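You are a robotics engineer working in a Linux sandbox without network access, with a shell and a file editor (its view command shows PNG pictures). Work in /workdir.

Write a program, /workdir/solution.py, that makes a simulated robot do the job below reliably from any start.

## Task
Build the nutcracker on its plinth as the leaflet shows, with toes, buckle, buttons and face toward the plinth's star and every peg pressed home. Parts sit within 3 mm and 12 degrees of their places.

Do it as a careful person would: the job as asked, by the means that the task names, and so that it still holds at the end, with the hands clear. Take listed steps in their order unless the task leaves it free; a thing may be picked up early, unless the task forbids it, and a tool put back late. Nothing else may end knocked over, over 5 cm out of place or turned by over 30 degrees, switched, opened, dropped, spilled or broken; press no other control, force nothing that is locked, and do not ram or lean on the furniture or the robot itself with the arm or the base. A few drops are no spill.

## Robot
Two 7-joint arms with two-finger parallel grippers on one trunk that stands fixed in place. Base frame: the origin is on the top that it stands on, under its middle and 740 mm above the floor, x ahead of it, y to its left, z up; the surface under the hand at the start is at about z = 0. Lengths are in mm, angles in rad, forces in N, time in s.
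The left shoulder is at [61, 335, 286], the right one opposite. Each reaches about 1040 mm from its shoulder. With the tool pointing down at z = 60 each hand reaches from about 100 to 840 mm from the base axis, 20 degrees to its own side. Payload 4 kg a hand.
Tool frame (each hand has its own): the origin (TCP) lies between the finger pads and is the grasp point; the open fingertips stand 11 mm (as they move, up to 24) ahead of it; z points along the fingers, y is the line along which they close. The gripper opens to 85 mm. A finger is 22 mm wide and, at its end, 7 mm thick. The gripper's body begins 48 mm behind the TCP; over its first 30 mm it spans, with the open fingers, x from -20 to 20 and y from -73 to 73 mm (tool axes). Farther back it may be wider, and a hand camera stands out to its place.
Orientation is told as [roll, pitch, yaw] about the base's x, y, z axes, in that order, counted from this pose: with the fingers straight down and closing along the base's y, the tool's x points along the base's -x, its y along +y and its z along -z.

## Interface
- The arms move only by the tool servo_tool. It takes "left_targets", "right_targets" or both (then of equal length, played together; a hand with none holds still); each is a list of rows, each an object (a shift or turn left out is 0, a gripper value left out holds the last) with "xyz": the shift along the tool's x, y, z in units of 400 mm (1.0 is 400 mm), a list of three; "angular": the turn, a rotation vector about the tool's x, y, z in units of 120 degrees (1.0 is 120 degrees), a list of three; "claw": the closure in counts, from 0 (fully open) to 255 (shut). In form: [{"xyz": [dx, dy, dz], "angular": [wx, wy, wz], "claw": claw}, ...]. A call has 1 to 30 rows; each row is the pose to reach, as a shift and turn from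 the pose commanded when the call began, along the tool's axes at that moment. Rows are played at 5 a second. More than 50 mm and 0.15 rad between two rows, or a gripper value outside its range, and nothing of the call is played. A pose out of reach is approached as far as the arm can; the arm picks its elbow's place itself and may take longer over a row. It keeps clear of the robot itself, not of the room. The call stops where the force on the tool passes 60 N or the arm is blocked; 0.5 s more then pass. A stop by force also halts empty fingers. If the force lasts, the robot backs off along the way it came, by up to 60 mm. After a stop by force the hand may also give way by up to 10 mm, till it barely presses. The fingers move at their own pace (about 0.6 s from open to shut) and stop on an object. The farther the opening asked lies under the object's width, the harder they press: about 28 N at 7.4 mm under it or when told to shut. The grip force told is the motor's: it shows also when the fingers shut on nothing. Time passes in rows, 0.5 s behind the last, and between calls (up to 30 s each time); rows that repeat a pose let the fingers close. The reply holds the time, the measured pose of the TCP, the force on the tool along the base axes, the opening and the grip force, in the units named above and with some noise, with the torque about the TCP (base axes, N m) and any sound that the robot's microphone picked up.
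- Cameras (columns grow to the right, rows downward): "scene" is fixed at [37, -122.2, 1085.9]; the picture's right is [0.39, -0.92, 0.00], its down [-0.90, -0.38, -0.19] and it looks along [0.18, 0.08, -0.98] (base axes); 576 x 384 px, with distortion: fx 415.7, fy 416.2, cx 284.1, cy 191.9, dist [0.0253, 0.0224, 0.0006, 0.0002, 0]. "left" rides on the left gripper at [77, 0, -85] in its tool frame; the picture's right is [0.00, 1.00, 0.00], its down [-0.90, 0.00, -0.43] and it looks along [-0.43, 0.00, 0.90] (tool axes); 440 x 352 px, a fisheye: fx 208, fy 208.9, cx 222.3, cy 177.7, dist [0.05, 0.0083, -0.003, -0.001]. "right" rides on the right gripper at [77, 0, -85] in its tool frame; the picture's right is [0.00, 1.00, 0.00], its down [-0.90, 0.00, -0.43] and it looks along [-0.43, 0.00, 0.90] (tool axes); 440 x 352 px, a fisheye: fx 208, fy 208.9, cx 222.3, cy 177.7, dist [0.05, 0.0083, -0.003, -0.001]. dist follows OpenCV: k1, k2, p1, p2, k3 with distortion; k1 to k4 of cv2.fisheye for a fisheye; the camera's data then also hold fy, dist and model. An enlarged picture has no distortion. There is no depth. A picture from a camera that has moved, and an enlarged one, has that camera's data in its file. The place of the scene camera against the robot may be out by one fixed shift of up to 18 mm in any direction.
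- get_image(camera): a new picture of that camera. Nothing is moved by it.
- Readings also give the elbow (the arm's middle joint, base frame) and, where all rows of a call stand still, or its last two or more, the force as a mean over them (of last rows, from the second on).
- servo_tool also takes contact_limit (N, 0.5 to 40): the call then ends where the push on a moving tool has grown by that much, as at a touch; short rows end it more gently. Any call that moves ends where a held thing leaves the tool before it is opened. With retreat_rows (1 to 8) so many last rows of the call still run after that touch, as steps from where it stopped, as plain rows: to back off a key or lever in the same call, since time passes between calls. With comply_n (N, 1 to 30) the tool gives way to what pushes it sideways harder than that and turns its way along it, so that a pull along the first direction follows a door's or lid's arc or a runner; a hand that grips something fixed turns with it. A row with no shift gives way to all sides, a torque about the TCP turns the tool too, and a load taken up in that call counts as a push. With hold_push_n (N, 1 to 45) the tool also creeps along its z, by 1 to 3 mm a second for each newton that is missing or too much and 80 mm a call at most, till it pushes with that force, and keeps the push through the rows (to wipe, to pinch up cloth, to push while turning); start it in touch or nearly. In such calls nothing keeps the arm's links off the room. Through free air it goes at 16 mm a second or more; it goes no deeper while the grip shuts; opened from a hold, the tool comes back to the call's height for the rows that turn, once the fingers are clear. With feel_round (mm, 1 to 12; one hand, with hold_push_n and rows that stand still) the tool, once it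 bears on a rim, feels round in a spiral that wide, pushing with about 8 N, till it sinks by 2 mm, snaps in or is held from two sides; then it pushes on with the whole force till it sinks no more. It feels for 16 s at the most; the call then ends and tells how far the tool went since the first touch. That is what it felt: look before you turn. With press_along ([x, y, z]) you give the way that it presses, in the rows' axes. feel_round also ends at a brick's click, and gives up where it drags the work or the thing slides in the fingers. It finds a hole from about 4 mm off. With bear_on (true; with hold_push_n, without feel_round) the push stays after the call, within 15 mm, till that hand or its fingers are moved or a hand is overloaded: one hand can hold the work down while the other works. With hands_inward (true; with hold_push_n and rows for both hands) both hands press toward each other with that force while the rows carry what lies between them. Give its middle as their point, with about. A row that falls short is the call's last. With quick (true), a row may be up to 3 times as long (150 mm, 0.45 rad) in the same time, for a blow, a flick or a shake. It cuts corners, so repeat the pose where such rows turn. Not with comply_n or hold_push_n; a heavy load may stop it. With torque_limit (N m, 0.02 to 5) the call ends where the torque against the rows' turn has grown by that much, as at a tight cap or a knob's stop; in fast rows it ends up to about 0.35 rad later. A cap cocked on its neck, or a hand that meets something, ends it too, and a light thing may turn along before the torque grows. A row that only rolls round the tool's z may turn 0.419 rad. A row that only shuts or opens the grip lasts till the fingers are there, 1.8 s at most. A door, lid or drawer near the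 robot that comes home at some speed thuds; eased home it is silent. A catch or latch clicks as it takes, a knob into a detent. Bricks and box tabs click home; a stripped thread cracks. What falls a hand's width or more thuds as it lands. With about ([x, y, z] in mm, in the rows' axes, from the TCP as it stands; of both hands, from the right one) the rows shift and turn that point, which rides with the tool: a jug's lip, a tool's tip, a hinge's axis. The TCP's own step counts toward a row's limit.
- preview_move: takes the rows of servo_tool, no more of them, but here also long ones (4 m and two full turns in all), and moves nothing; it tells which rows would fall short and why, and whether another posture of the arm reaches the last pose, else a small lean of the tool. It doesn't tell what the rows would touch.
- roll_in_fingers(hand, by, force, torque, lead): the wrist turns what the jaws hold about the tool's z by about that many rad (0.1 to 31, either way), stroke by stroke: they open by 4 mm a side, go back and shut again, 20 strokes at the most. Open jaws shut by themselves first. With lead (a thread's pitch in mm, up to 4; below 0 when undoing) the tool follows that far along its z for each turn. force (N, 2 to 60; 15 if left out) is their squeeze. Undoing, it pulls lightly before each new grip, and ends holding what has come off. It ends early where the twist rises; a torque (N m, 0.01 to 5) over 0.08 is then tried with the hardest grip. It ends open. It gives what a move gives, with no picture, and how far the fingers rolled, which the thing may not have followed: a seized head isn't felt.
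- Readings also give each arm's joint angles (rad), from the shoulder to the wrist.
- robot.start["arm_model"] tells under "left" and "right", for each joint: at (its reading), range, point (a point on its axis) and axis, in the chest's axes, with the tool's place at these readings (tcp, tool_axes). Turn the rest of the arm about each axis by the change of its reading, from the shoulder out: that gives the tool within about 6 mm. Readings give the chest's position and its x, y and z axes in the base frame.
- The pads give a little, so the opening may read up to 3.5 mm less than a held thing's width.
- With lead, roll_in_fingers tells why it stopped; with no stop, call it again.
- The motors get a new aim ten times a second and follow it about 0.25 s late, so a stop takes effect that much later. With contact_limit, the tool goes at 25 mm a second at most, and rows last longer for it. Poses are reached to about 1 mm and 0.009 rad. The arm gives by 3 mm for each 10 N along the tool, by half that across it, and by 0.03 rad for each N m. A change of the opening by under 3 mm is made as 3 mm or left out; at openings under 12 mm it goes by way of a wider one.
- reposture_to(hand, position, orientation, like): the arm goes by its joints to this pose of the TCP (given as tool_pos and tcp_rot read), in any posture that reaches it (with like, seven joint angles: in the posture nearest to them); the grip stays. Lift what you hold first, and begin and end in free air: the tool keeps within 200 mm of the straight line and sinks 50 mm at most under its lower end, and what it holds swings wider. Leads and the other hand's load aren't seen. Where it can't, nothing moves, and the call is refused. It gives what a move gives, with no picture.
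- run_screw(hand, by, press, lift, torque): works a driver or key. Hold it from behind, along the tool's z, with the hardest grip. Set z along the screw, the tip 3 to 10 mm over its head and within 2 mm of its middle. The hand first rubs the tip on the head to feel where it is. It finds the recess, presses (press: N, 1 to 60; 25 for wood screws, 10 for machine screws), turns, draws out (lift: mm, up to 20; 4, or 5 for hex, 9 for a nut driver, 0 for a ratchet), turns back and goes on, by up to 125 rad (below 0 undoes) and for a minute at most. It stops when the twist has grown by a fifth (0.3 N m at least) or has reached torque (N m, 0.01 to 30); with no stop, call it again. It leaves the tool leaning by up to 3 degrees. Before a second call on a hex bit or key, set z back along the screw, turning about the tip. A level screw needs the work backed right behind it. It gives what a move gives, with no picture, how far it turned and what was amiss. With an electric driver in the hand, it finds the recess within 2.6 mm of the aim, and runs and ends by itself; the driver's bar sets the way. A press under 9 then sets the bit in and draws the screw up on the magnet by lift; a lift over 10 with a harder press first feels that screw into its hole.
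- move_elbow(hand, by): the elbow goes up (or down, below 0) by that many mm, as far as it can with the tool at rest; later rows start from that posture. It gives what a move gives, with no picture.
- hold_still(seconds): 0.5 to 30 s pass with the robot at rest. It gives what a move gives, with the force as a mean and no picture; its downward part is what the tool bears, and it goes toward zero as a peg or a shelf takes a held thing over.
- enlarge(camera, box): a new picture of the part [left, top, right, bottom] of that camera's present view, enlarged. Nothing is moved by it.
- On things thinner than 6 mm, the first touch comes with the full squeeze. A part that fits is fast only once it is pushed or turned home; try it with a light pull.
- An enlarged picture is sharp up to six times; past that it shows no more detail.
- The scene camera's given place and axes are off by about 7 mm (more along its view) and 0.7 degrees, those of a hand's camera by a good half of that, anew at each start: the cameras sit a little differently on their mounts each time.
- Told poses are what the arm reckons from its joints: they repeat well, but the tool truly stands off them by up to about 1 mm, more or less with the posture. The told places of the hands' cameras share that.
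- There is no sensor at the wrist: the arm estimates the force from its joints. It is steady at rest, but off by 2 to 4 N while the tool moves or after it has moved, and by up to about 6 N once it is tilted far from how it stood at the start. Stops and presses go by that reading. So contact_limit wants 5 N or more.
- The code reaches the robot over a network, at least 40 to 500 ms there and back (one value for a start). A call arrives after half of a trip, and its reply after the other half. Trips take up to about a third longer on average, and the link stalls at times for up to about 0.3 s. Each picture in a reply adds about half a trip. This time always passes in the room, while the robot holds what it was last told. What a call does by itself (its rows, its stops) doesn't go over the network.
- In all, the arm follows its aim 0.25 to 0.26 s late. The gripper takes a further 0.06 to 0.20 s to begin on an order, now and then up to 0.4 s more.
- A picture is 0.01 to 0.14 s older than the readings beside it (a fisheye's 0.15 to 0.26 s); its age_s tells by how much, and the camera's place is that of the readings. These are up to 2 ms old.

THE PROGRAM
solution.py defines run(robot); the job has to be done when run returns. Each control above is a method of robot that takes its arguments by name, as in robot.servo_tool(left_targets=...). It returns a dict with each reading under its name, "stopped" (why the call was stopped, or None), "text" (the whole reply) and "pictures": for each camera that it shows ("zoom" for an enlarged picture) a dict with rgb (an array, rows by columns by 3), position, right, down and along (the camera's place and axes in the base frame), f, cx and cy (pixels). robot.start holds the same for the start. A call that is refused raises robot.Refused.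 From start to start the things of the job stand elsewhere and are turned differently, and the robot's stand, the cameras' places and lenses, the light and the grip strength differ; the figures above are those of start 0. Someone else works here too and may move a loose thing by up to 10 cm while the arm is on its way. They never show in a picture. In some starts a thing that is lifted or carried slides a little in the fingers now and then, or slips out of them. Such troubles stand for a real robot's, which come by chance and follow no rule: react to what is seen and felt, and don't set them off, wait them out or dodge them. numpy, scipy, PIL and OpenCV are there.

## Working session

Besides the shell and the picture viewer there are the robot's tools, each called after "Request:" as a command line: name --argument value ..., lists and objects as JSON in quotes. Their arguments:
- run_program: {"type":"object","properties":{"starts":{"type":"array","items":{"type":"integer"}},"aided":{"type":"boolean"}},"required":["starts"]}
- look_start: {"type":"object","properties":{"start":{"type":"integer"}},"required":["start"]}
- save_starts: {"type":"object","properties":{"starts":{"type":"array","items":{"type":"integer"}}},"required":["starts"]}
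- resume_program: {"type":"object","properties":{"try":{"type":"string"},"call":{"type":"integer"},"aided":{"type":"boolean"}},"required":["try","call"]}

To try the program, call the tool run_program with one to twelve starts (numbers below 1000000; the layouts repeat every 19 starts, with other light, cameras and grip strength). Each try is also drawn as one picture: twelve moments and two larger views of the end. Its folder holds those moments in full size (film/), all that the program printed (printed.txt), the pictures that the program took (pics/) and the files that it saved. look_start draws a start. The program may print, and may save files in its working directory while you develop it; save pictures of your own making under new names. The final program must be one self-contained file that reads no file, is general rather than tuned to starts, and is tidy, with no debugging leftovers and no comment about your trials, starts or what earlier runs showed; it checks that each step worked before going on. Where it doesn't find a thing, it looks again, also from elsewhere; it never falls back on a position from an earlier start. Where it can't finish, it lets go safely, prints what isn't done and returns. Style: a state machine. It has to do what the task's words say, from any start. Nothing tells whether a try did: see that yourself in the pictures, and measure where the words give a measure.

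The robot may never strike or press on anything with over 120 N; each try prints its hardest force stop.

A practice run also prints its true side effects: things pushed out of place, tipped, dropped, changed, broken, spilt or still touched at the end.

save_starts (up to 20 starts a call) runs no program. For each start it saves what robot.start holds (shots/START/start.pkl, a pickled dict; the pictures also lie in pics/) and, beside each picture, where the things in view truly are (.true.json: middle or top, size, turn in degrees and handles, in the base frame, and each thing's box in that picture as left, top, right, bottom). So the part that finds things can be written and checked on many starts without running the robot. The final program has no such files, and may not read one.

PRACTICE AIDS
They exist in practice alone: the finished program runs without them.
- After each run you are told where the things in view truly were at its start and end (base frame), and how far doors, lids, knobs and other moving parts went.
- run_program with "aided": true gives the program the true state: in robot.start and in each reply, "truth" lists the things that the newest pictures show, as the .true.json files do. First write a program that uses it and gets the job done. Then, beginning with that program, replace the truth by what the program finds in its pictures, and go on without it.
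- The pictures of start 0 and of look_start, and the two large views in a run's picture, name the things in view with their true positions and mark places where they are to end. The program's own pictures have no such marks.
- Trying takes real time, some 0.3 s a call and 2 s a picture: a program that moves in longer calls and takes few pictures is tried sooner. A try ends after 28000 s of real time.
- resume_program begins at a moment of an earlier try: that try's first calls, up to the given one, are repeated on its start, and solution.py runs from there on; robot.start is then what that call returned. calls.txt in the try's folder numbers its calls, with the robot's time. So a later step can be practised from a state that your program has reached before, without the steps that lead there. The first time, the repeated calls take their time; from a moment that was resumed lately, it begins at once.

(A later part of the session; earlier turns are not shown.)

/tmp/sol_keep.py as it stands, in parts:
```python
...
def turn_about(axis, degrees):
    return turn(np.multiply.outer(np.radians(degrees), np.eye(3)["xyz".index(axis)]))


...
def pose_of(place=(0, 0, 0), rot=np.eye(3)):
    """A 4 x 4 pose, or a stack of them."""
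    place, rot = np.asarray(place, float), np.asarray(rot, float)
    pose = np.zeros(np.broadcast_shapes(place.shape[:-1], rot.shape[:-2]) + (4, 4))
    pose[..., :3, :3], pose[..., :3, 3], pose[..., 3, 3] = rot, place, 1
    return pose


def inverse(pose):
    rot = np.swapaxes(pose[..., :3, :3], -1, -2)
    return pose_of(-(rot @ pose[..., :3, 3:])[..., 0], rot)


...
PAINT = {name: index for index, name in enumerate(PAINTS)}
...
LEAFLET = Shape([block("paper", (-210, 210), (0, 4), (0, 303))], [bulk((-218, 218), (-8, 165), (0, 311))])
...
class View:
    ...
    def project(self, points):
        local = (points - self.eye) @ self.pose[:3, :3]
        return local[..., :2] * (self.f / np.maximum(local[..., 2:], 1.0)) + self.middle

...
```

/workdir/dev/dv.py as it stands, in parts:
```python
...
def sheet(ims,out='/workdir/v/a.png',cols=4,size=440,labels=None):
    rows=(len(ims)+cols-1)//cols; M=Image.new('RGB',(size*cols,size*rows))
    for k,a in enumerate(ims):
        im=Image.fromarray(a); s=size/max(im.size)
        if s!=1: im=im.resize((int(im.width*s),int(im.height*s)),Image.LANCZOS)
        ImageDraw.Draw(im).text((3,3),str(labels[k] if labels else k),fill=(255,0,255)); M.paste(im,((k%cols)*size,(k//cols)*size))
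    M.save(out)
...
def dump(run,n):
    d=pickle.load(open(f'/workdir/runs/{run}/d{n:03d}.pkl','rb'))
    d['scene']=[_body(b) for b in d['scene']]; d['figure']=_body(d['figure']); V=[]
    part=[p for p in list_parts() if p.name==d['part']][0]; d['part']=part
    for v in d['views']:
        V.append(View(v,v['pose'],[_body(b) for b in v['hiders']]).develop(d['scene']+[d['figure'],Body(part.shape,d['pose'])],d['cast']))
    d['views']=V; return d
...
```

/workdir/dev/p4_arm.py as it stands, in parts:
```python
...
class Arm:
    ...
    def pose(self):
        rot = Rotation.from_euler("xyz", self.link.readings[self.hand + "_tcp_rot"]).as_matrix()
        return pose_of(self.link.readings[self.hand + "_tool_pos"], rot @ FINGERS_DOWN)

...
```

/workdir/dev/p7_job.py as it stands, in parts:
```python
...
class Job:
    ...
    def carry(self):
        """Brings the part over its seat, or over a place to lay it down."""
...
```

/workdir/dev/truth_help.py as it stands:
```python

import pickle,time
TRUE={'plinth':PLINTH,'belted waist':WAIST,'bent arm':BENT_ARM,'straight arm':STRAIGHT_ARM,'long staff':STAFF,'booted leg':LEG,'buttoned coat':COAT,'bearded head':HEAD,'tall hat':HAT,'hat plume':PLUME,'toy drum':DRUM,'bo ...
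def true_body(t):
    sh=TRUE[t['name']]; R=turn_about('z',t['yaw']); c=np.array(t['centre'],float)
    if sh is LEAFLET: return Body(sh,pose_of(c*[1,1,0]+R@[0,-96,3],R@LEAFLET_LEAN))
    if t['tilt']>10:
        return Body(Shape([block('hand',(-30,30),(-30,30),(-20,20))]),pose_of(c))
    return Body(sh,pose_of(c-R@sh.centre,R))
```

```bash
cd /workdir/dev; cat p4_arm.py; sed -n 1,157p p2_view.py
```

```text
# ---------------------------------------------------------------- moving an arm

TALL_HEIGHT = 275.0     # a hand on its way stays over the leaflet and the figure till those are found,
LOOSE_HEIGHT = 88.0     # always over any part that may lie or stand about,
WAY_GAP = 14.0          # and so far from all that is known
CARRY_STEP = 8.0        # how far a load moves in one row
GIVE, TWIST_GIVE = 0.15, 3e-5       # the arm's give: mm for each N (twice that along the tool), rad for each N mm
OVER_FINGERS = pose_of(rot=turn_about("x", -13))    # a camera turned so sees its target clear of the fingers


class Setback(Exception):
    """A step did not work out."""


class Refusal(Setback):
    """The robot would not do a call."""


class NoWay(Setback):
    """No way through the air is clear."""


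class FigureLost(Setback):
    """The plinth has to be found again."""


def clear_path(nodes, gaps, needed):
    """The shortest chain of these postures from the first to the second that keeps the needed gap, or None."""
    costs = np.linalg.norm((nodes[:, None] - nodes) * (1, 1.5, 1, 1.5, 0.5, 0.7, 0.3), axis=2) + 0.1
    checked = set()
    for _ in range(400):
        lengths, before = dijkstra(costs, indices=0, return_predecessors=True)
        if np.isinf(lengths[1]):
            break
        path = [1]
        while path[0]:
            path.insert(0, before[path[0]])
        for a, b in zip(path, path[1:]):
            if (a, b) not in checked:
                checked.add((a, b))
                count = int(np.abs(nodes[b] - nodes[a]) @ (25, 30, 20, 25, 15, 15, 6)) + 3
                if gaps(np.linspace(nodes[a], nodes[b], count)).min() < needed:
                    costs[a, b] = costs[b, a] = np.inf
                    break
        else:
            return nodes[path]
    return None


class Link:
    """The robot's controls and its newest readings."""

    def __init__(self, robot):
        self.robot, self.readings, self.snaps = robot, dict(robot.start), 0

    def call(self, control, **arguments):
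        try:
            reply = getattr(self.robot, control)(**arguments)
        except self.robot.Refused as refusal:
            raise Refusal(f"{control} was refused: {refusal}") from refusal
        self.readings.update(reply)
        self.snaps += any(sound in str(reply.get("heard")) for sound in ("snap", "click"))
        return reply


class Arm:
    """One arm with its hand, its camera and what it holds."""

    def __init__(self, link, hand):
        start = link.robot.start
        self.link, self.hand, self.other = link, hand, None
        self.chain = Chain(start["arm_model"][hand], start["chest position"])
        self.mirror = np.array([1, np.sign(self.chain.shoulder[1]), 1])
        self.lens, self.mount, self.calibrated = start["pictures"][hand], CAMERA_MOUNT, False
        self.aim, self.settled, self.way_back = self.pose, True, []
        self.load, self.grip, self.held_width = None, None, 0.0
        self.floor, self.parked, self.random = TALL_HEIGHT, None, np.random.default_rng(1)
        self.refused = np.full((1, 7), np.inf)

    @property
    def pose(self):
        rot = Rotation.from_euler("xyz", self.link.readings[self.hand + "_tcp_rot"]).as_matrix()
        return pose_of(self.link.readings[self.hand + "_tool_pos"], rot @ FINGERS_DOWN)

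    @property
    def joints(self):
        return np.array(self.link.readings[self.hand + "_joint angles"])

    @property
    def width(self):
        return float(np.clip(self.link.readings[self.hand + "_grip_width"], 0, 85))

    @property
    def force(self):
        return np.array(self.link.readings[self.hand + "_force"])

    def bodies(self, joints=None):
        """The hand, the upper arm and the forearm, in the present posture or another."""
        tool, points, _ = self.chain.forward(self.joints if joints is None else joints)
        return [Body(hand_shape(round(self.width)), self.pose if joints is None else tool)] + [
            Body(limb_shape(round(length)), pose_of(points[k], frame_along(points[k + 2] - points[k])))
            for k, length in zip((1, 3), self.chain.lengths)]

    def held(self):
        return [Body(self.load, self.pose @ self.grip)] if self.load else []

    def balls(self):
        """Balls in the tool's frame that fill the hand and its load."""
        return balls_for([self.width], self.load, self.grip[None] if self.load else None)[0]

    def way_gaps(self, obstacles, tools, balls):
        """The room that the hand has at these poses on a way through the air."""
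        lowest = (carry(tools, balls[..., :3])[..., 2] - balls[..., 3]).min(-1)
        return np.minimum(gaps_at(obstacles, tools, balls), lowest - self.floor + WAY_GAP)

    def limb_gaps(self, obstacles, joints):
        """The room that the limbs have in these postures; there is none in those that were refused."""
        unlike = np.abs(joints[:, None] - self.refused)[..., :6].max(2).min(1)
        return np.minimum(self.chain.limb_gaps(obstacles, joints), unlike * 100)

    def posture_gaps(self, obstacles, joints):
        return np.minimum(self.way_gaps(obstacles, self.chain.forward(joints)[0], self.balls()),
                          self.limb_gaps(obstacles, joints))

    def slants(self, obstacles, tools, balls):
        """For each pose, the level way off the arm's own base or off a wall, or zeros where neither is near."""
        places = tools[:, :3, 3] * (1, 1, 0)
        outward = places - self.chain.shoulder * (1, 1, 0)
        walled = gaps_at(obstacles, shifted(tools, UP * 1200), balls) < WAY_GAP + 5
        return (unit(outward) * (np.linalg.norm(outward, axis=1) < 150)[:, None]
                + unit((300, 0, 0) - places) * walled[:, None])

    def climb(self, obstacles, tools, balls):
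        """The poses raised, aslant where need be, till they are in free air, and the least gap on the way up."""
        tools, least, low = tools.copy(), np.full(len(tools), FAR), np.arange(len(tools))
        slants = self.slants(obstacles, tools, balls)
        for number in range(24):
            low = low[self.way_gaps(obstacles, tools[low], balls[low]) < WAY_GAP + 5]
            if not len(low):
                break
            least[low] = np.minimum(least[low], gaps_at(obstacles, tools[low], balls[low, :len(hand_balls(0))]))
            aslant = low[slants[low].any(1)]
            if number > 1 and len(aslant):
                least[aslant] = np.minimum(least[aslant], gaps_at(obstacles, tools[aslant], balls[aslant]) + 3)
            tools[low, :3, 3] += 15 * UP + 8 * slants[low]
        least[low] = 0
        return tools, least

    def postures(self, obstacles, inner, *outers):
        """For straight ways from inner poses to outer ones: the best postures at all of these, and their cost."""
        first, fine = self.chain.refine(inner[:, None], self.chain.sketch(inner, (0, 25, -25, 50, -50)), 4)
        joints = np.repeat(first[:, :, None], 1 + len(outers), 2)
        costs = np.where(fine, np.array([0, 0.3, 0.3, 1, 1] * 2) + 0.03 * np.abs(first - self.joints).sum(-1), np.inf)
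        worst = np.zeros(costs.shape)
        for number, poses in enumerate((inner, *outers)):
            which, kind = np.nonzero(np.isfinite(costs + worst))
            if len(which):
                there, fine = self.chain.refine(poses[which], first[which, kind], 6 if number else 1)
                joints[which, kind, number], gaps = there, self.limb_gaps(obstacles, there)
                cost = (np.maximum(40 - gaps, 0) / 40 + self.chain.strain(there)
                        + np.maximum(np.abs(there - first[which, kind]).max(1) - 0.6, 0) * 4)
                worst[which, kind] = np.maximum(worst[which, kind], np.where(fine & (gaps > WAY_GAP), cost, np.inf))
        return joints[np.arange(len(inner)), (costs + worst).argmin(1)], (costs + worst).min(1)

    def route(self, obstacles, goal):
        """Postures that lead from the present one to the goal, the hand kept low and clear."""
        ends, gaps = np.array([self.joints, goal]), functools.partial(self.posture_gaps, obstacles)
        blends = np.linspace(*ends, 5)
        raised = shifted(self.chain.forward(blends)[0], UP * np.reshape((40, 100, 180, 300), (-1, 1, 1)))
        raised, fine = self.chain.refine(raised, np.broadcast_to(blends, (4, 5, 7)), 8)
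        seeds = np.concatenate([raised[fine], blends * (1, 0, 1, 0, 1, 1, 1) + (0, 0, 0, 1.2, 0, 0, 0)])
        for spreads in ((0, 0.2, 0.4, 0.6), (0, 0.1, 0.2, 0.3, 0.5), (0.1, 0.2, 0.4, 0.6, 0.8)):
            others = np.concatenate([seeds + self.random.normal(0, spread, seeds.shape) for spread in spreads])
            others = others[(self.chain.leeway(others).min(1) > 0.1) & (gaps(others) > WAY_GAP)]
            path = clear_path(np.concatenate([ends, others]), gaps, min(WAY_GAP, gaps(ends).min() - 2))
            if path is not None:
                return path
            seeds = np.concatenate([seeds, ends.repeat(5, 0)])
        raise NoWay("no clear way")

    def hop(self, start, goal, pose=None):
        """Goes by the joints from one posture to another, by halves if that is far, sags or is refused."""
        tools = self.chain.forward(np.linspace(start, goal, 7))[0]
        pose, heights, span = tools[-1] if pose is None else pose, tools[:, 2, 3], np.abs(goal - start).max()
        if span < 1.0 and heights.min() > min(heights[0], heights[-1]) - 25:
            try:
                reply = self.link.call(
                    "reposture_to", hand=self.hand, position=pose[:3, 3].tolist(), like=goal.tolist(),
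                    orientation=Rotation.from_matrix(pose[:3, :3] @ FINGERS_DOWN).as_euler("xyz").tolist())
            except Refusal:
                if span < 0.4:
                    self.refused = np.vstack([self.refused, goal])
                    raise
            else:
                self.aim, self.settled = pose, False
                if reply["stopped"] or gap_between(self.pose, pose)[0] > 5:
                    self.aim = self.pose
                    raise Setback(reply["stopped"] or "the hand fell short")
                return
        self.hop(start, (start + goal) / 2)
        self.hop((start + goal) / 2, goal, pose)

    def glide(self, start, goal, pose=None):
        """Goes the way of a hop so slowly that a load which slips out does not roll far.
        Where the wrist is nearly straight, only a hop keeps to the posture."""
        if start[5] * goal[5] < 0 or min(abs(start[5]), abs(goal[5])) < 0.25:
            return self.hop(start, goal, pose)
        ends = np.array([self.aim, self.chain.forward(goal)[0] if pose is None else pose])
        far, angle = gap_between(*ends @ self.grip)
        count = int(max(far / CARRY_STEP, angle / 4, 8 * np.abs(goal - start).max())) + 1
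        if not self.play(np.concatenate([self.chain.forward(np.linspace(start, goal, count + 1)[1:-1])[0], ends[1:]])):
            self.aim = self.pose
            raise Setback(self.link.readings["stopped"])
        if np.abs(self.joints - goal).max() > 0.12 or gap_between(self.pose, self.aim)[0] > 3:
            self.aim = self.pose
            self.hop(self.joints, goal, ends[1])

    def travel(self, obstacles, pose, joints):
        """Goes through the air to a pose in this posture."""
        lack = WAY_GAP - self.way_gaps([], self.aim[None], self.balls())[0]
        if lack > 2:
            self.go(shifted(self.aim, UP * (lack + 4)), 12)
        nodes, (move, span) = self.route(obstacles, joints), (self.glide, 0.5) if self.load else (self.hop, 1.0)
        stops = np.concatenate([nodes[:1]] + [np.linspace(a, b, int(np.abs(b - a).max() / span) + 2)[1:]
                                              for a, b in zip(nodes, nodes[1:])])
        for number in range(1, len(stops)):
            move(stops[number - 1], stops[number], pose if number == len(stops) - 1 else None)
            if self.emptied():
                raise Setback("it slipped out of the fingers")

    def emptied(self):
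        """Whether the fingers have shut on the place of their load."""
        return bool(self.load) and self.width < self.held_width - 5

    def play(self, poses, claw=None, **limits):
        """Moves the tool through poses, a row for each. Tells whether nothing stopped it."""
        self.settled = False
        for batch in np.array_split(poses, -(-len(poses) // 30)):
            rows = [dict(xyz=(row[:3, 3] / 400).tolist(), angular=(rotvec_of(row[:3, :3]) / np.radians(120)).tolist(),
                         **({} if claw is None else {"claw": claw})) for row in inverse(self.aim) @ batch]
            reply = self.link.call("servo_tool", **{self.hand + "_targets": rows}, **limits)
            self.aim = batch[-1]
            if reply["stopped"]:
                return False
        return True

    def slide(self, goal, step=25.0, rest=0, **options):
        """Moves the tool straight to a pose. Tells whether nothing stopped it."""
        start = self.aim
        twist = np.r_[goal[:3, 3] - start[:3, 3], rotvec_of(goal[:3, :3] @ start[:3, :3].T)]
        far = np.linalg.norm(twist[:3])
        count = int(max(far / step, np.linalg.norm(twist[3:]) / 0.1)) + 1
        shares = np.minimum(np.arange(1, count + rest + 1) / count, 1)
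        if self.play(nudged(start, twist * shares[:, None], start[:3, 3]), **options):
            return True
        share = np.clip((self.pose[:3, 3] - start[:3, 3]) @ twist[:3] / (far ** 2 + 1e-9), 0, 1)
        self.aim = nudged(start, twist * share, start[:3, 3])
        return False

    def go(self, goal, step=25.0, **limits):
        """Moves the tool straight to a pose through free air."""
        went = self.slide(goal, step, **limits)
        far, angle = gap_between(self.pose, goal)
        if not went or far > 3 or angle > 2:
            self.aim = self.aim if not went else self.pose
            raise Setback("the hand fell short" if went else self.link.readings["stopped"])

    def enter(self, goal, step=5.0):
        """Moves gently among things, and remembers the way back."""
        self.way_back.append(self.aim)
        self.go(goal, step, contact_limit=9)

    def push(self, home, point, most):
        """Pushes down toward a pose of the tool, harder by steps, making up for the arm's give and drift under
        a force at a point. Ends at the most force, at somewhat more than a snap took, or past that pose."""
        give = np.r_[GIVE * (UP + home[2, 2] * home[:3, 2]), TWIST_GIVE * np.cross(point - home[:3, 3], UP)]
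        snaps, level, unloaded, against = self.link.snaps, self.pose[2, 3], self.force[2], np.zeros(2)
        for _ in range(32):
            force = self.force[2] - unloaded
            if self.link.snaps > snaps:
                snaps, most = self.link.snaps, max(force, 5) + 7
            if force > most or self.pose[2, 3] < home[2, 3] - 2.5:
                return
            drift = (self.pose - home)[:2, 3]
            level, against = level - 1.2, np.clip(against - 0.6 * (drift - np.clip(drift, -0.3, 0.3)), -6, 6)
            twist = -give * (self.pose[2, 3] - level) / give[2]
            twist[:3] = *twist[:2] + against, level - home[2, 3]
            if not self.slide(nudged(home, twist, home[:3, 3])):
                return

    def withdraw(self):
        while self.way_back:
            self.slide(self.way_back.pop(), 12)

    def relax(self):
        """Stops pushing, without moving."""
        self.slide(self.pose, rest=1)

    def open_to(self, width):
        claw = np.interp(width, (0, 12, 39, 62, 85), (255, 208, 140, 74, 0))
        self.slide(self.aim, rest=3, claw=int(round(claw)))

    def photograph(self, point, radius):
        """An enlarged picture of what lies within a radius of a point."""
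        if not self.settled:
            self.link.call("hold_still", seconds=0.5)
            self.settled = True
        local = carry(inverse(self.pose @ self.mount), point)
        off_axis = np.arctan2(np.hypot(*local[:2]), local[2])
        bent = off_axis * np.polyval([*self.lens["dist"][::-1], 1], off_axis ** 2)
        middle = (self.lens["cx"], self.lens["cy"]) + unit(local[:2]) * bent * self.lens["f"]
        size = np.array(self.lens["rgb"].shape[1::-1])
        half = int(np.clip(self.lens["f"] * np.arctan(radius / np.linalg.norm(local)), size[0] / 12, size[1] / 2 - 1))
        middle = np.clip(np.round(middle), half, size - half).astype(int)
        reply = self.link.call("enlarge", camera=self.hand, box=[*(middle - half).tolist(), *(middle + half).tolist()])
        return View(reply["pictures"]["zoom"], self.pose @ self.mount, self.bodies() + self.other.bodies())

    def vantage(self, obstacles, hiders, target, offsets, costs):
        """The best pose and posture to look at a target from one of these offsets."""
        lines = target + offsets[:, None] * np.linspace(0.09, 1, 24)[:, None]
        costs = np.repeat(costs + np.maximum(12 - clearance(hiders, lines, 0), 0) * 0.5, 12)
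        cameras = pose_of(target + offsets, frame_along(-offsets))[:, None] @ pose_of(
            rot=turn_about("z", np.arange(0, 360, 30))) @ OVER_FINGERS
        tools = (cameras @ inverse(self.mount)).reshape(-1, 4, 4)
        least, best, balls = np.inf, None, np.concatenate([self.balls(), hand_balls(85)])
        for some in np.array_split(np.argsort(costs), len(costs) // 400 + 1):
            some = some[(costs[some] < least - 0.5) & (self.way_gaps(obstacles, tools[some], balls) > WAY_GAP + 10)]
            if len(some):
                joints, strain = self.postures(obstacles, tools[some])
                limbs = limbs_at(self.chain.forward(joints[:, 0])[1])[:, :, None]
                in_sight = np.linalg.norm(limbs - lines[some // 12, None], axis=-1).min((1, 2))
                totals = (costs[some] + strain + 0.15 * np.abs(joints[:, 0] - self.joints).sum(1)
                          + np.maximum(130 - in_sight, 0) / 20)
                if totals.min() < least:
                    least, best = totals.min(), (tools[some[totals.argmin()]], joints[totals.argmin(), 0])
        if not best:
            raise Setback("no place to look from")
        return best


def ways_up(azimuths, elevations):
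    """Unit vectors for all pairs of these angles (degrees), with the angles of each."""
    azimuth, elevation = (a.ravel() for a in np.meshgrid(azimuths, elevations))
    return (turn_about("z", azimuth) @ turn_about("y", -elevation))[..., 0], azimuth, elevation


def tones_of(rgb):
    red, green, blue = np.moveaxis(np.log(rgb + np.float32(20)), -1, 0)
    return np.stack([red - blue, green - (red + blue) / 2, (red + green + blue) / 3], -1)


def paint_chances(tones):
    """For each tone, how likely it is of each paint."""
    flat = np.ascontiguousarray(tones.reshape(-1, 3).T, np.float32)
    chances = np.zeros((len(PAINTS), flat.shape[1]), np.float32)
    for paint, weight, mean, factor in TONES:
        lower = np.zeros((3, 3), np.float32)
        lower[np.tril_indices(3)] = factor
        square = np.sum((np.linalg.inv(lower) @ (flat - np.float32(mean)[:, None])) ** 2, 0)
        chances[PAINT[paint]] += weight / np.prod(np.diag(lower)) * (1 + square / 9) ** -6
    chances /= chances.sum(0) + 0.05
    chances[PAINT["hole"]] = 1 / (1 + np.exp((flat[2] - 3.95) / 0.12))
    chances[PAINT["paper"]] = chances[PAINT["white"]]
    return np.ascontiguousarray(chances.T).reshape(tones.shape[:-1] + (-1,))


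def colour_cast(tones, usual):
    """The shift that makes these tones those of bare table or wood."""
    plain, cast = np.array([[-0.11, 0.02, 5.05], [0.42, 0.04, 5.15]]), np.array(usual, float)
    for width in (0.1, 0.07, 0.05, 0.035, 0.035):
        off = tones[:, None] - plain - cast
        belief = np.exp(-0.5 * np.sum((off / (width * np.array([[1, 0.5, 9], [1.5, 0.5, 9]]))) ** 2, -1))
        belief /= belief.sum(1, keepdims=True) + 0.1
        cast += (np.einsum("nk,nkd->d", belief, off) + 60 * (usual - cast)) / (belief.sum() + 60)
    return cast


def pixel_grid(size, step):
    return np.stack(np.meshgrid(*(np.arange(0, n - step + 1, step) + (step - 1) / 2 for n in size)), -1)


def sample(image, pixels):
    flat = pixels.reshape(len(pixels), -1, 2).astype(np.float32)
    got = cv2.remap(image, flat[..., 0], flat[..., 1], cv2.INTER_LINEAR, borderMode=cv2.BORDER_REPLICATE)
    return got.reshape(pixels.shape[:-1] + image.shape[2:])


# ---------------------------------------------------------------- pictures

class View:
    """A pinhole picture, the pose of the camera that took it, and the robot's parts that hide things in it."""

    def __init__(self, picture, pose, hiders):
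        self.rgb, self.pose, self.hiders = picture["rgb"], pose, hiders
        self.f, self.middle = picture["f"], np.array([picture["cx"], picture["cy"]])
        self.size = np.array(self.rgb.shape[1::-1])
        self.smooth = cv2.GaussianBlur(self.rgb.astype(np.float32), (0, 0), 0.8)
        self.chances, self.doubt = None, 1.0

    def bare_tones(self, scene):
        """Tones from where table or wood should show."""
        pixels = pixel_grid(self.size, 10)
        paint = self.cast(scene + self.hiders, pixels.reshape(-1, 2))[1]
        return tones_of(sample(self.smooth, pixels)).reshape(-1, 3)[paint <= PAINT["wood"]]

    def develop(self, scene, usual):
        """Takes the colour cast out and tells the paints apart, at half size."""
        halved = sample(self.smooth, pixel_grid(self.size, 2))
        self.chances = paint_chances(tones_of(halved) - colour_cast(self.bare_tones(scene), usual))
        return self

    def chance_at(self, pixels, paints):
        column, row = np.moveaxis(np.clip((pixels + 0.5) // 2, 0, self.size // 2 - 1).astype(int), -1, 0)
        return self.chances[row, column, paints]

    def evidence(self, scene):
        """At half size: the log odds of each paint against what the scene puts there, and the scene's depth."""
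        pixels, small = pixel_grid(self.size, 4), self.chances.shape[1::-1]
        depth, paint = (cv2.resize(a.reshape(pixels.shape[:2]).astype(np.float32), small, interpolation=cv2.INTER_NEAREST)
                        for a in self.cast(scene + self.hiders, pixels.reshape(-1, 2))[:2])
        expected, around = np.zeros(paint.shape, np.float32), np.ones((3, 3), np.uint8)
        for k in np.unique(paint).astype(int):
            chance = self.chances[..., k] if k < PAINT["hand"] else np.maximum(self.chances[..., PAINT["white"]], 0.3)
            expected = np.maximum(expected, chance * cv2.dilate(np.uint8(paint == k), around))
        depth = np.minimum(depth, cv2.erode(np.where(paint == PAINT["hand"], depth, np.inf), around, iterations=2))
        return np.log((self.chances + 0.05) / (expected[..., None] + 0.05)), depth

    @property
    def eye(self):
        return self.pose[:3, 3]

    def project(self, points):
        local = (points - self.eye) @ self.pose[:3, :3]
        return local[..., :2] * (self.f / np.maximum(local[..., 2:], 1.0)) + self.middle

    def rays(self, pixels):
        flat = (pixels - self.middle) / self.f
        return unit(np.concatenate([flat, np.ones_like(flat[..., :1])], -1)) @ self.pose[:3, :3].T

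    def inside(self, pixels, margin=0):
        return np.all((pixels >= margin) & (pixels <= self.size - 1 - margin), -1)

    def cast(self, bodies, pixels):
        """Distance, paint, normal and body number of what is seen at these pixels."""
        rays, count = self.rays(pixels), len(pixels)
        depth, paint = np.full(count, np.inf), np.full(count, NOTHING)
        normal, owner = np.zeros((count, 3)), np.full(count, -1)
        for number, body in enumerate(bodies):
            to, rot = body.centre - self.eye, body.pose[:3, :3]
            near = np.nonzero(to @ to - (rays @ to) ** 2 < body.shape.radius ** 2)[0]
            if len(near):
                d, p, n = body.shape.cast((self.eye - body.pose[:3, 3]) @ rot, rays[near] @ rot)
                first = d < depth[near]
                near = near[first]
                depth[near], paint[near], normal[near], owner[near] = d[first], p[first], n[first] @ rot.T, number
        return depth, paint, normal, owner


class Body:
    """A shape at a pose."""

    def __init__(self, shape, pose):
        self.shape, self.pose = shape, pose

    @property
    def centre(self):
        return carry(self.pose, self.shape.centre)


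def visible_edges(view, body, others, step=1.2):
    """Points on the edges of a body that show in a view, in the body's frame, with
    their normals in the picture, the paints on both sides and the length each stands for."""
    shape = body.shape
    eye = carry(inverse(body.pose), view.eye)
    facing = np.einsum("ekd,ed->ek", shape.edge_normals, eye - shape.edges[:, 0]) > 0
    edges = shape.edges[(facing[:, 0] != facing[:, 1]) | (facing[:, 0] & shape.sharp)]
    scale = view.f / np.linalg.norm(body.centre - view.eye)
    ends = view.project(carry(body.pose, edges.reshape(-1, 3))).reshape(-1, 2, 2)
    length = np.minimum(np.linalg.norm(ends[:, 1] - ends[:, 0], axis=1), 1500)
    step = max(step * scale, 3.0)
    run = np.concatenate([[0], np.cumsum(length)])
    marks = np.arange(step / 2, run[-1], step)
    which = np.searchsorted(run, marks) - 1
    share = ((marks - run[which]) / length[which])[:, None]
    points = edges[which, 0] * (1 - share) + edges[which, 1] * share
    normals = unit(ends[which, 1] - ends[which, 0])[:, ::-1] * [1, -1]
    world = carry(body.pose, points)
    pixels, far = view.project(world), np.linalg.norm(world - view.eye, axis=1)
    keep = np.nonzero(view.inside(pixels, 4) & ((world - view.eye) @ view.pose[:3, 2] > 20))[0]
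    keep = keep[view.cast([body], pixels[keep])[0] > far[keep] - 0.25]
    points, normals, pixels, far = points[keep], normals[keep], pixels[keep], far[keep]
    aside = normals * max(0.3 * scale, 0.8)
    bodies = [body] + others + view.hiders
    (d0, p0, n0, o0), (d1, p1, n1, o1) = view.cast(bodies, pixels - aside), view.cast(bodies, pixels + aside)
    hidden = ((o0 > 0) & (d0 < far - 2.5)) | ((o1 > 0) & (d1 < far - 2.5))
    for side in (-1, 1):
        hidden |= view.cast(view.hiders, pixels + side * normals * 1.5 * scale)[0] < far + 3
    with np.errstate(invalid="ignore"):
        differs = (p0 != p1) | (np.sum(n0 * n1, 1) < 0.6) | (np.abs(d0 - d1) > 6)
    keep = ~hidden & differs & ((o0 == 0) | (o1 == 0))
    return points[keep], normals[keep], np.stack([p0, p1], 1)[keep], step / scale
```

```bash
cd /workdir/dev; grep -n "def clearance" -A22 p*.py | cut -d- -f3- | head -60; grep -n "def gaps_at" -A16 p*.py | cut -d- -f3-; cat > t_stand.py <<'E'
from dv import *
import sys
run='033_start71'
ims=[];lab=[]
for n in (59,66,79):
    d=dump(run,n); L=[b for b in d['scene'] if b.shape is LEAFLET or len(b.shape.solids)==1 and b.shape.solids[0].paint==PAINT['paper']][0]
    P=L.pose@pose_of(rot=turn_about('x',29))
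    print(n,P[:3,3],P[:3,:3].round(3).tolist())
    for k,v in enumerate(d['views']):
        im=cv2.resize(v.rgb,None,fx=2,fy=2,interpolation=cv2.INTER_CUBIC); im=np.uint8(np.clip((im/255.)**0.7*255,0,255))
        for x in (-210,-180,-150,-120):
            pts=carry(P,np.array([(x,y,3-P[2,3]) for y in range(0,201,20)],float))
            for u in (v.project(pts)+.5)*2-.5: cv2.circle(im,(int(u[0]),int(u[1])),2,(0,255,255),-1)
        ims.append(im);lab.append(f'{n}.{k} eye {carry(inverse(P),v.eye).round()}')
sheet(ims,cols=3,size=600,labels=lab)
E
python3 t_stand.py
```

```text
p3_robot.py:68:def clearance(bodies, centres, radii):
    """The least gap between the bodies and each set of balls (sets by balls by 3)."""
    flat = centres.reshape(-1, 3)
    sizes = np.broadcast_to(radii, centres.shape[:-1]).ravel()
    gaps, squares = np.full(len(flat), FAR), np.sum(flat ** 2, 1)
    for body in bodies:
        middle = body.centre
        near = np.nonzero(squares - 2 * flat @ middle + middle @ middle < (body.shape.radius + FAR + sizes) ** 2)[0]
        if not len(near):
            continue
        local, gap = body.pose[:3, :3].T @ (flat[near] - body.pose[:3, 3]).T, np.inf
        for centre, half, rounding in body.shape.bulks:
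            x, y, z = np.abs(local - centre[:, None]) - (half - (rounding, rounding, 0))[:, None]
            side = np.sqrt(np.maximum(x, 0) ** 2 + np.maximum(y, 0) ** 2) + np.minimum(np.maximum(x, y), 0) - rounding
            gap = np.minimum(gap, np.sqrt(np.maximum(side, 0) ** 2 + np.maximum(z, 0) ** 2)
                             + np.minimum(np.maximum(side, z), 0))
        gaps[near] = np.minimum(gaps[near], gap - sizes[near])
    return gaps.reshape(centres.shape[:-1]).min(-1)


def gaps_at(bodies, tools, balls):
    """The least gap between the bodies and balls that ride on the tool, at each of its poses."""
    return clearance(bodies, carry(tools, balls[..., :3]), balls[..., 3])
p3_robot.py:88:def gaps_at(bodies, tools, balls):
    """The least gap between the bodies and balls that ride on the tool, at each of its poses."""
    return clearance(bodies, carry(tools, balls[..., :3]), balls[..., 3])


def tightness(gaps):
    """What it costs to work in so little room."""
    return np.where(gaps > 1.5, (np.maximum(7 - gaps, 0) / 4) ** 2, np.inf)


def backed(tools, by):
    """Tool poses drawn back along the fingers."""
    return shifted(tools, -tools[..., :3, 2] * np.asarray(by)[..., None])


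def limbs_at(points):
    """Points along the upper arm and the forearm, from those on the joints' axes."""
59 [528.78  -8.82   3.51] [[-0.034, 0.999, 0.003], [-0.999, -0.034, -0.002], [-0.002, -0.004, 1.0]]
66 [528.78  -8.82   3.51] [[-0.034, 0.999, 0.003], [-0.999, -0.034, -0.002], [-0.002, -0.004, 1.0]]
79 [528.78  -8.82   3.51] [[-0.034, 0.999, 0.003], [-0.999, -0.034, -0.002], [-0.002, -0.004, 1.0]]
```

View /workdir/v/a.png

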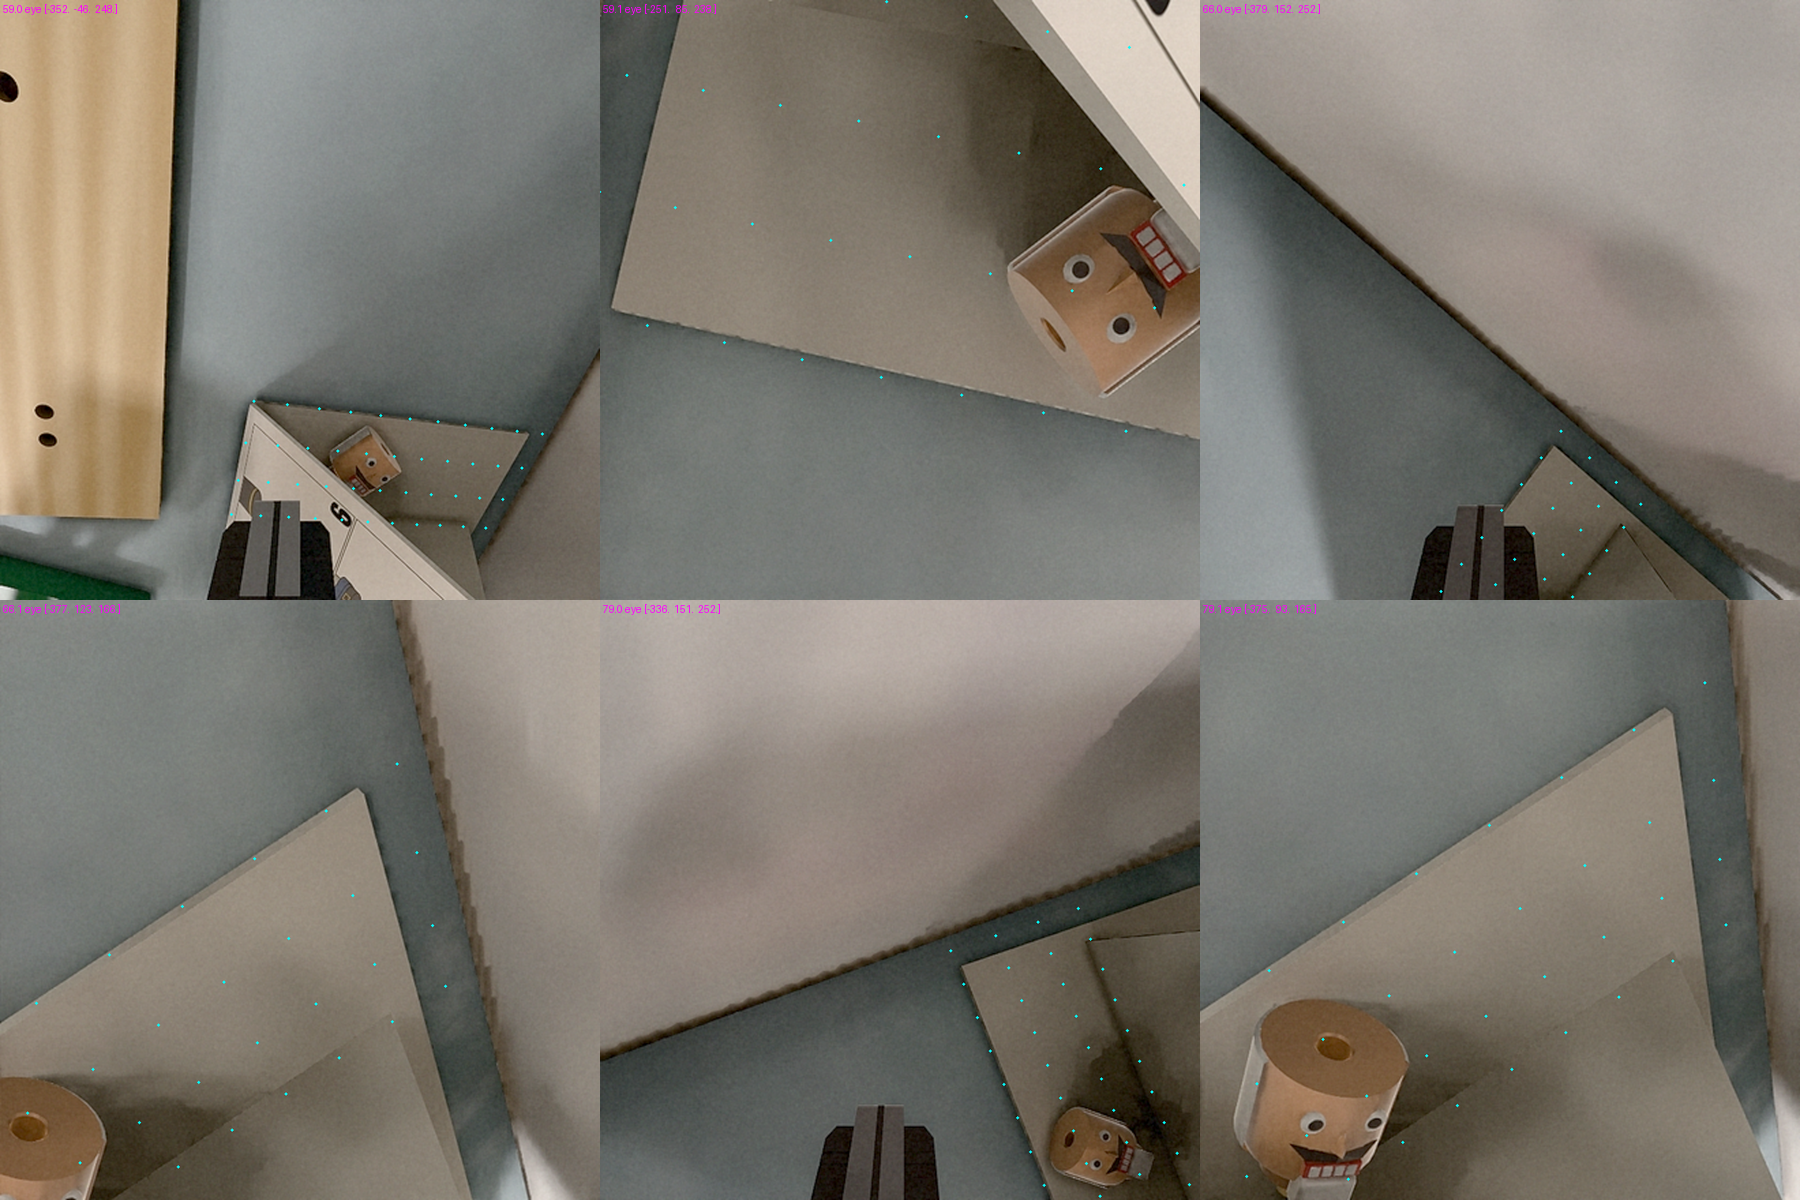

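```bash
cd /workdir/dev; mkdir -p bak3; cp p*.py hooks.py bak3/; cat > t_stand2.py <<'E'
from dv import *
run='033_start71'
ims=[];lab=[]
for n,k in ((66,0),(79,0),(79,1)):
    d=dump(run,n); L=[b for b in d['scene'] if b.shape is LEAFLET or len(b.shape.solids)==1 and b.shape.solids[0].paint==PAINT['paper']][0]
    P=L.pose@pose_of(rot=turn_about('x',29)); v=d['views'][k]
    im=cv2.resize(v.rgb,None,fx=2,fy=2,interpolation=cv2.INTER_CUBIC); im=np.uint8(np.clip((im/255.)**0.7*255,0,255))
    for z,c in ((150,(255,0,0)),(200,(0,255,0)),(250,(0,0,255))):
        pts=carry(P,np.linspace((-126,180,0),(-126,0.554*z+5,z),40))
        for u in (v.project(pts)+.5)*2-.5: cv2.circle(im,(int(u[0]),int(u[1])),2,c,-1)
    ims.append(im[440:,440:])
sheet(ims,cols=3,size=440)
E
python3 t_stand2.py; cat hooks.py | cut -c1-220 | sed -n 1,125p
```

```text
# ======== dev hooks
import time,pickle,traceback,os
np.set_printoptions(precision=1,suppress=True,linewidth=200)
_L=open('log.txt','w'); _S=dict(n=0,calls=0,job=None,t0=time.time()); _DUMP=[]
def log(*a): print(*a,file=_L,flush=True)
def _overlay(view,bodies,others=[]):
    im=view.rgb.copy()
    for b,c in zip(bodies,[(0,255,255),(255,0,255),(255,255,0)]*9):
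        P=visible_edges(view,b,[o for o in bodies if o is not b]+others,2.0)[0]
        for u in view.project(carry(b.pose,P)): cv2.circle(im,(int(u[0]*16),int(u[1]*16)),9,c,-1,cv2.LINE_AA,4)
    return im
def _save(tag,views,bodies,others=[]):
    _S['n']+=1; name=f"o{_S['n']:03d}_{tag}.jpg".replace(' ','_')
    cv2.imwrite(name,np.hstack([_overlay(v,bodies,others) for v in views])[...,::-1],[1,88]); return name[:4]
def _wrap(cls,name,after=None,before=None):
    f=getattr(cls,name)
    def g(*a,**k):
        if before: before(*a,**k)
        r=f(*a,**k)
        if after: after(r,*a,**k)
        return r
    g.__name__=name; setattr(cls,name,g)
_call=Link.call
def call(self,control,**k):
    _S['calls']+=1
    try: r=_call(self,control,**k)
    except Setback as e:
        _S['calls']-=1; log('   REFUSED',e,np.round(self.readings.get(k.get('hand','left')+'_joint angles'),2).tolist(),np.round(k.get('like',0),2).tolist(),np.round(k.get('position',0)).tolist()); raise
    h=k.get('hand') or k.get('camera') or ('left' if 'left_targets' in k else 'right')
    for t in r.get('truth') or []: _S[t['name']]=t
    if control=='servo_tool':
        rows=k[h+'_targets']
        if not _S.get('push') and (r['stopped'] or r.get('heard') or 'claw' in rows[0] or k.get('contact_limit',9)!=9):
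            j=_S['job']; a=[a for a in j.arms if a.hand==h][0]; off=''
            if a.load and j.spot is not None and 'claw' not in rows[0]: off=j.offset(a.pose@a.grip)[0]
            log(f"    #{_S['calls']} {h[0]} lim={k.get('contact_limit')} claw={rows[0].get('claw')} w={r[h+'_grip_width']} F={np.array(r[h+'_force'])} off={off} {str(r['stopped'] or '')[:70]} {r.get('heard') or ''}")
        if _S.get('push'): _S['push'].append(f"{(Arm.pose.fget(_S['job'].arm)[2,3]-_S['home'][2,3]):.1f}/{r[h+'_force'][2]:.0f}{r.get('heard') or ''}{'!' if r['stopped'] else ''}")
    elif r.get('stopped') or r.get('heard'): log(f"    #{_S['calls']} {control} {r.get('stopped')} {r.get('heard')}")
    return r
Link.call=call
for _n in 'survey take_stock choose locate pick rake inspect carry lay_down pass_on set_aside align insert verify press recover finish'.split():
    def _b(job,*a,_n=_n): _S['job']=job; log(f"{_n.upper()} {job.part.name if job.part else ''} #{_S['calls']} t={job.link.readings['t']:.0f} real={time.time()-_S['t0']:.0f}",*a)
    _wrap(Job,_n,before=_b)
def _d(b): return f"{b.centre} tilt {degrees_between(b.pose[:3,2],UP):.0f}"
_wrap(Room,'find_parts',lambda r,room,views,parts:[log('  ',room.extent.ravel(),'figure',room.figure.pose[:3,3],[b.centre for b in room.boards]),log('  ','; '.join(f"{p.name} {_d(p.body) if p.body else None}" for p in pa
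_wrap(Job,'calibrate',lambda r,job,arm:log('   mount',(inverse(CAMERA_MOUNT)@arm.mount)[:3,3],job.room.figure.pose[:3,3]))
def _dump(tag,room,part,views,**k):
    if DUMP:
        B=lambda b:(b.shape.bulks,[(s.corners,s.paint) for s in b.shape.solids],b.pose) if b.shape not in _NAMED else (_NAMED[b.shape],b.pose)
        pickle.dump(dict(tag=tag,part=part.name,views=[dict(rgb=v.rgb,f=v.f,cx=v.middle[0],cy=v.middle[1],pose=v.pose,hiders=[B(b) for b in v.hiders]) for v in views],cast=room.usual_cast,
          scene=[B(b) for b in room.scene([room.figure,part.body])],figure=B(room.figure),**k),open(f"d{_S['n']+1:03d}.pkl",'wb'))
_NAMED={v:k for k,v in globals().items() if isinstance(v,Shape)}
_judge=judge
def judge(*a,**k):
    t=_judge(*a,**k); _S.setdefault('trials',[]).append(t); return t
def _tr():
    T=_S.pop('trials',[]); b=max(T,key=lambda t:t.score) if T else None
    return f"first {T[0].share:.2f}/{T[0].quality:.1f}"+(f" best[{[t is b for t in T].index(True)}] {b.share:.2f}/{b.quality:.1f}" if len(T)>1 else '') if T else ''
_wrap(Room,'pin_down',lambda r,room,part,views,*a:log('   pin',_save('pin_'+part.name,views,[part.body],room.scene([part.body])),r and round(r,0),_d(part.body),_tr()),before=lambda room,part,views,*a:[_S.pop('trials',0),
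_follow=Room.follow
def follow(room,part,pose,views,scene):
    _S.pop('trials',0)
    if not _S.get('ing'): _dump('follow',room,part,views,pose=pose)
    r=_follow(room,part,pose,views,scene); c=pose_of(part.shape.centre)
    _S['fol']=f"{_tr()} moved {np.array(gap_between(r@c,pose@c)) if r is not None else None}"
    if not _S.get('ing'): log('   follow',_save('follow_'+part.name,views,[Body(part.shape,pose if r is None else r)],scene),_S['fol'])
    return r
Room.follow=follow
_gauge=Room.gauge
def gauge(room,part,pose,views):
    _S['ing']=True; r=None; f0=room.figure.pose; _dump('gauge',room,part,views,pose=pose); _S['fol']=''
    try: r=_gauge(room,part,pose,views); return r
    finally:
        _S['ing']=False; o=_S['job'].offset(r) if r is not None else None
        log('   gauge',_save('gauge_'+part.name,views,[Body(part.shape,pose if r is None else r),room.figure],room.scene([room.figure,part.body])),o and f'off {o[0]} {o[1]:.1f}',f'fig {(room.figure.pose-f0)[:3,3]}',_S['f
Room.gauge=gauge
def _pl(p,*a,**k):
    if not p: return log('   plan None')
    g=p.grasp; log(f"   plan {p.arm.hand[0]} c={p.cost:.1f} g={g['cost']:.1f} w={g['width']:.0f}+{p.spare} as={g['aside']:.0f} at={g['tool'][:3,3]} lean {degrees_between(p.pick.inner[:3,2],-UP) if p.pick else -1:.0f}/{de
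_wrap(Planner,'plan',_pl); _wrap(Planner,'freeing',_pl); _wrap(Planner,'raking',_pl)
_wrap(Arm,'push',lambda r,arm,home,*a:log(' '.join(_S.pop('push')),'side',((arm.pose-home)[:3,3]@_S['job'].room.figure.pose[:3,:3])[:2],'F',arm.force),before=lambda arm,home,*a:_S.update(push=[f"    push #{_S['calls']}"]
def _mine(o): return (isinstance(o,type) or callable(o) and hasattr(o,'__code__')) and globals().get(getattr(o,'__name__','')) is o
class _P(pickle.Pickler):
    def persistent_id(s,o): return _NAMED.get(o) if isinstance(o,Shape) else o.__name__ if _mine(o) else 'robot' if o is _S['job'].link.robot else 'none' if isinstance(o,View) and not _S.get('kv') else None
    def reducer_override(s,o):
        if isinstance(o,tuple) and hasattr(o,'_fields'): return type(o),tuple(o)
        if _mine(type(o)): return _new,(type(o),),{k:(v if k!='_skins' else {}) for k,v in o.__dict__.items() if k not in('smooth','chances') and not callable(v)}
        return NotImplemented
def _new(c): return c.__new__(c)
def _keep(name):
    def keep(job,*a):
        _S['job']=job; job.link.readings.pop('pictures',None)
        with open(f"state{_S['calls']}_{name}.pkl",'wb') as f: _P(f).dump(job)
        if name==STOP_AT and (name!='choose' or job.part.home): raise SystemError('stop')
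    return keep
for _n in 'choose pick carry align insert verify press'.split(): _wrap(Job,_n,before=_keep(_n))
def _keep_views(room,views,parts):
    _S['kv']=True; _S['job'].link.readings.pop('pictures',None)
    with open(f"stock{_S['calls']}.pkl",'wb') as f: _P(f).dump(_S['job'])
    _S['kv']=False
_wrap(Room,'find_parts',before=_keep_views)
def _resume(robot):
    class U(pickle.Unpickler):
        def persistent_load(s,i): return robot if i=='robot' else None if i=='none' else globals()[i]
    job=U(open(RESUME,'rb')).load(); n,name=RESUME.split('state')[-1][:-4].split('_',1); _S['calls']=int(n); job.views=[]; job.surveyed=True; job.planner.__dict__.setdefault('tried',[]); job.planner.__dict__.setdefault('
    first=[(lambda: _drop(job)) if FORCE else getattr(job,name)]; job.survey=lambda: first.pop()() if first else Job.survey(job)
    return job
def _drop(job):
    _S["job"]=job; arm=job.arm; spot=job.planner.free_spots(job.part,3)[0]
    goals=[Goal(pose_of(spot+UP*30,s@turn_about('x',FORCE)),UP,0.0) for s in turn_about('z',np.arange(0,360,30))]
    plan=job.planner.choose(job.part,arm,[g._replace(pose=shifted(g.pose,UP*70)) for g in goals],grasp_held(arm),np.zeros(1))
    job.travel(arm,plan.place.loaded,plan.place.joints[1],plan.place.joints)
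    arm.slide(shifted(arm.aim,-UP*400),5,contact_limit=7); job.let_go(); return job.locate
def run(robot):
    job=_resume(robot) if RESUME else Job(robot)
    try: job.run()
    except SystemError: pass
    except Exception: log(traceback.format_exc()); print(traceback.format_exc()[-900:])
    log('END t',job.link.readings['t'],'real',round(time.time()-_S['t0']),'calls',_S['calls'],'cpu',round(time.process_time()),'rss',__import__('resource').getrusage(0).ru_maxrss//1024,os.getcwd(),os.cpu_count(),os.path.
DUMP=True
RESUME=None
FORCE=None
STOP_AT=None
```

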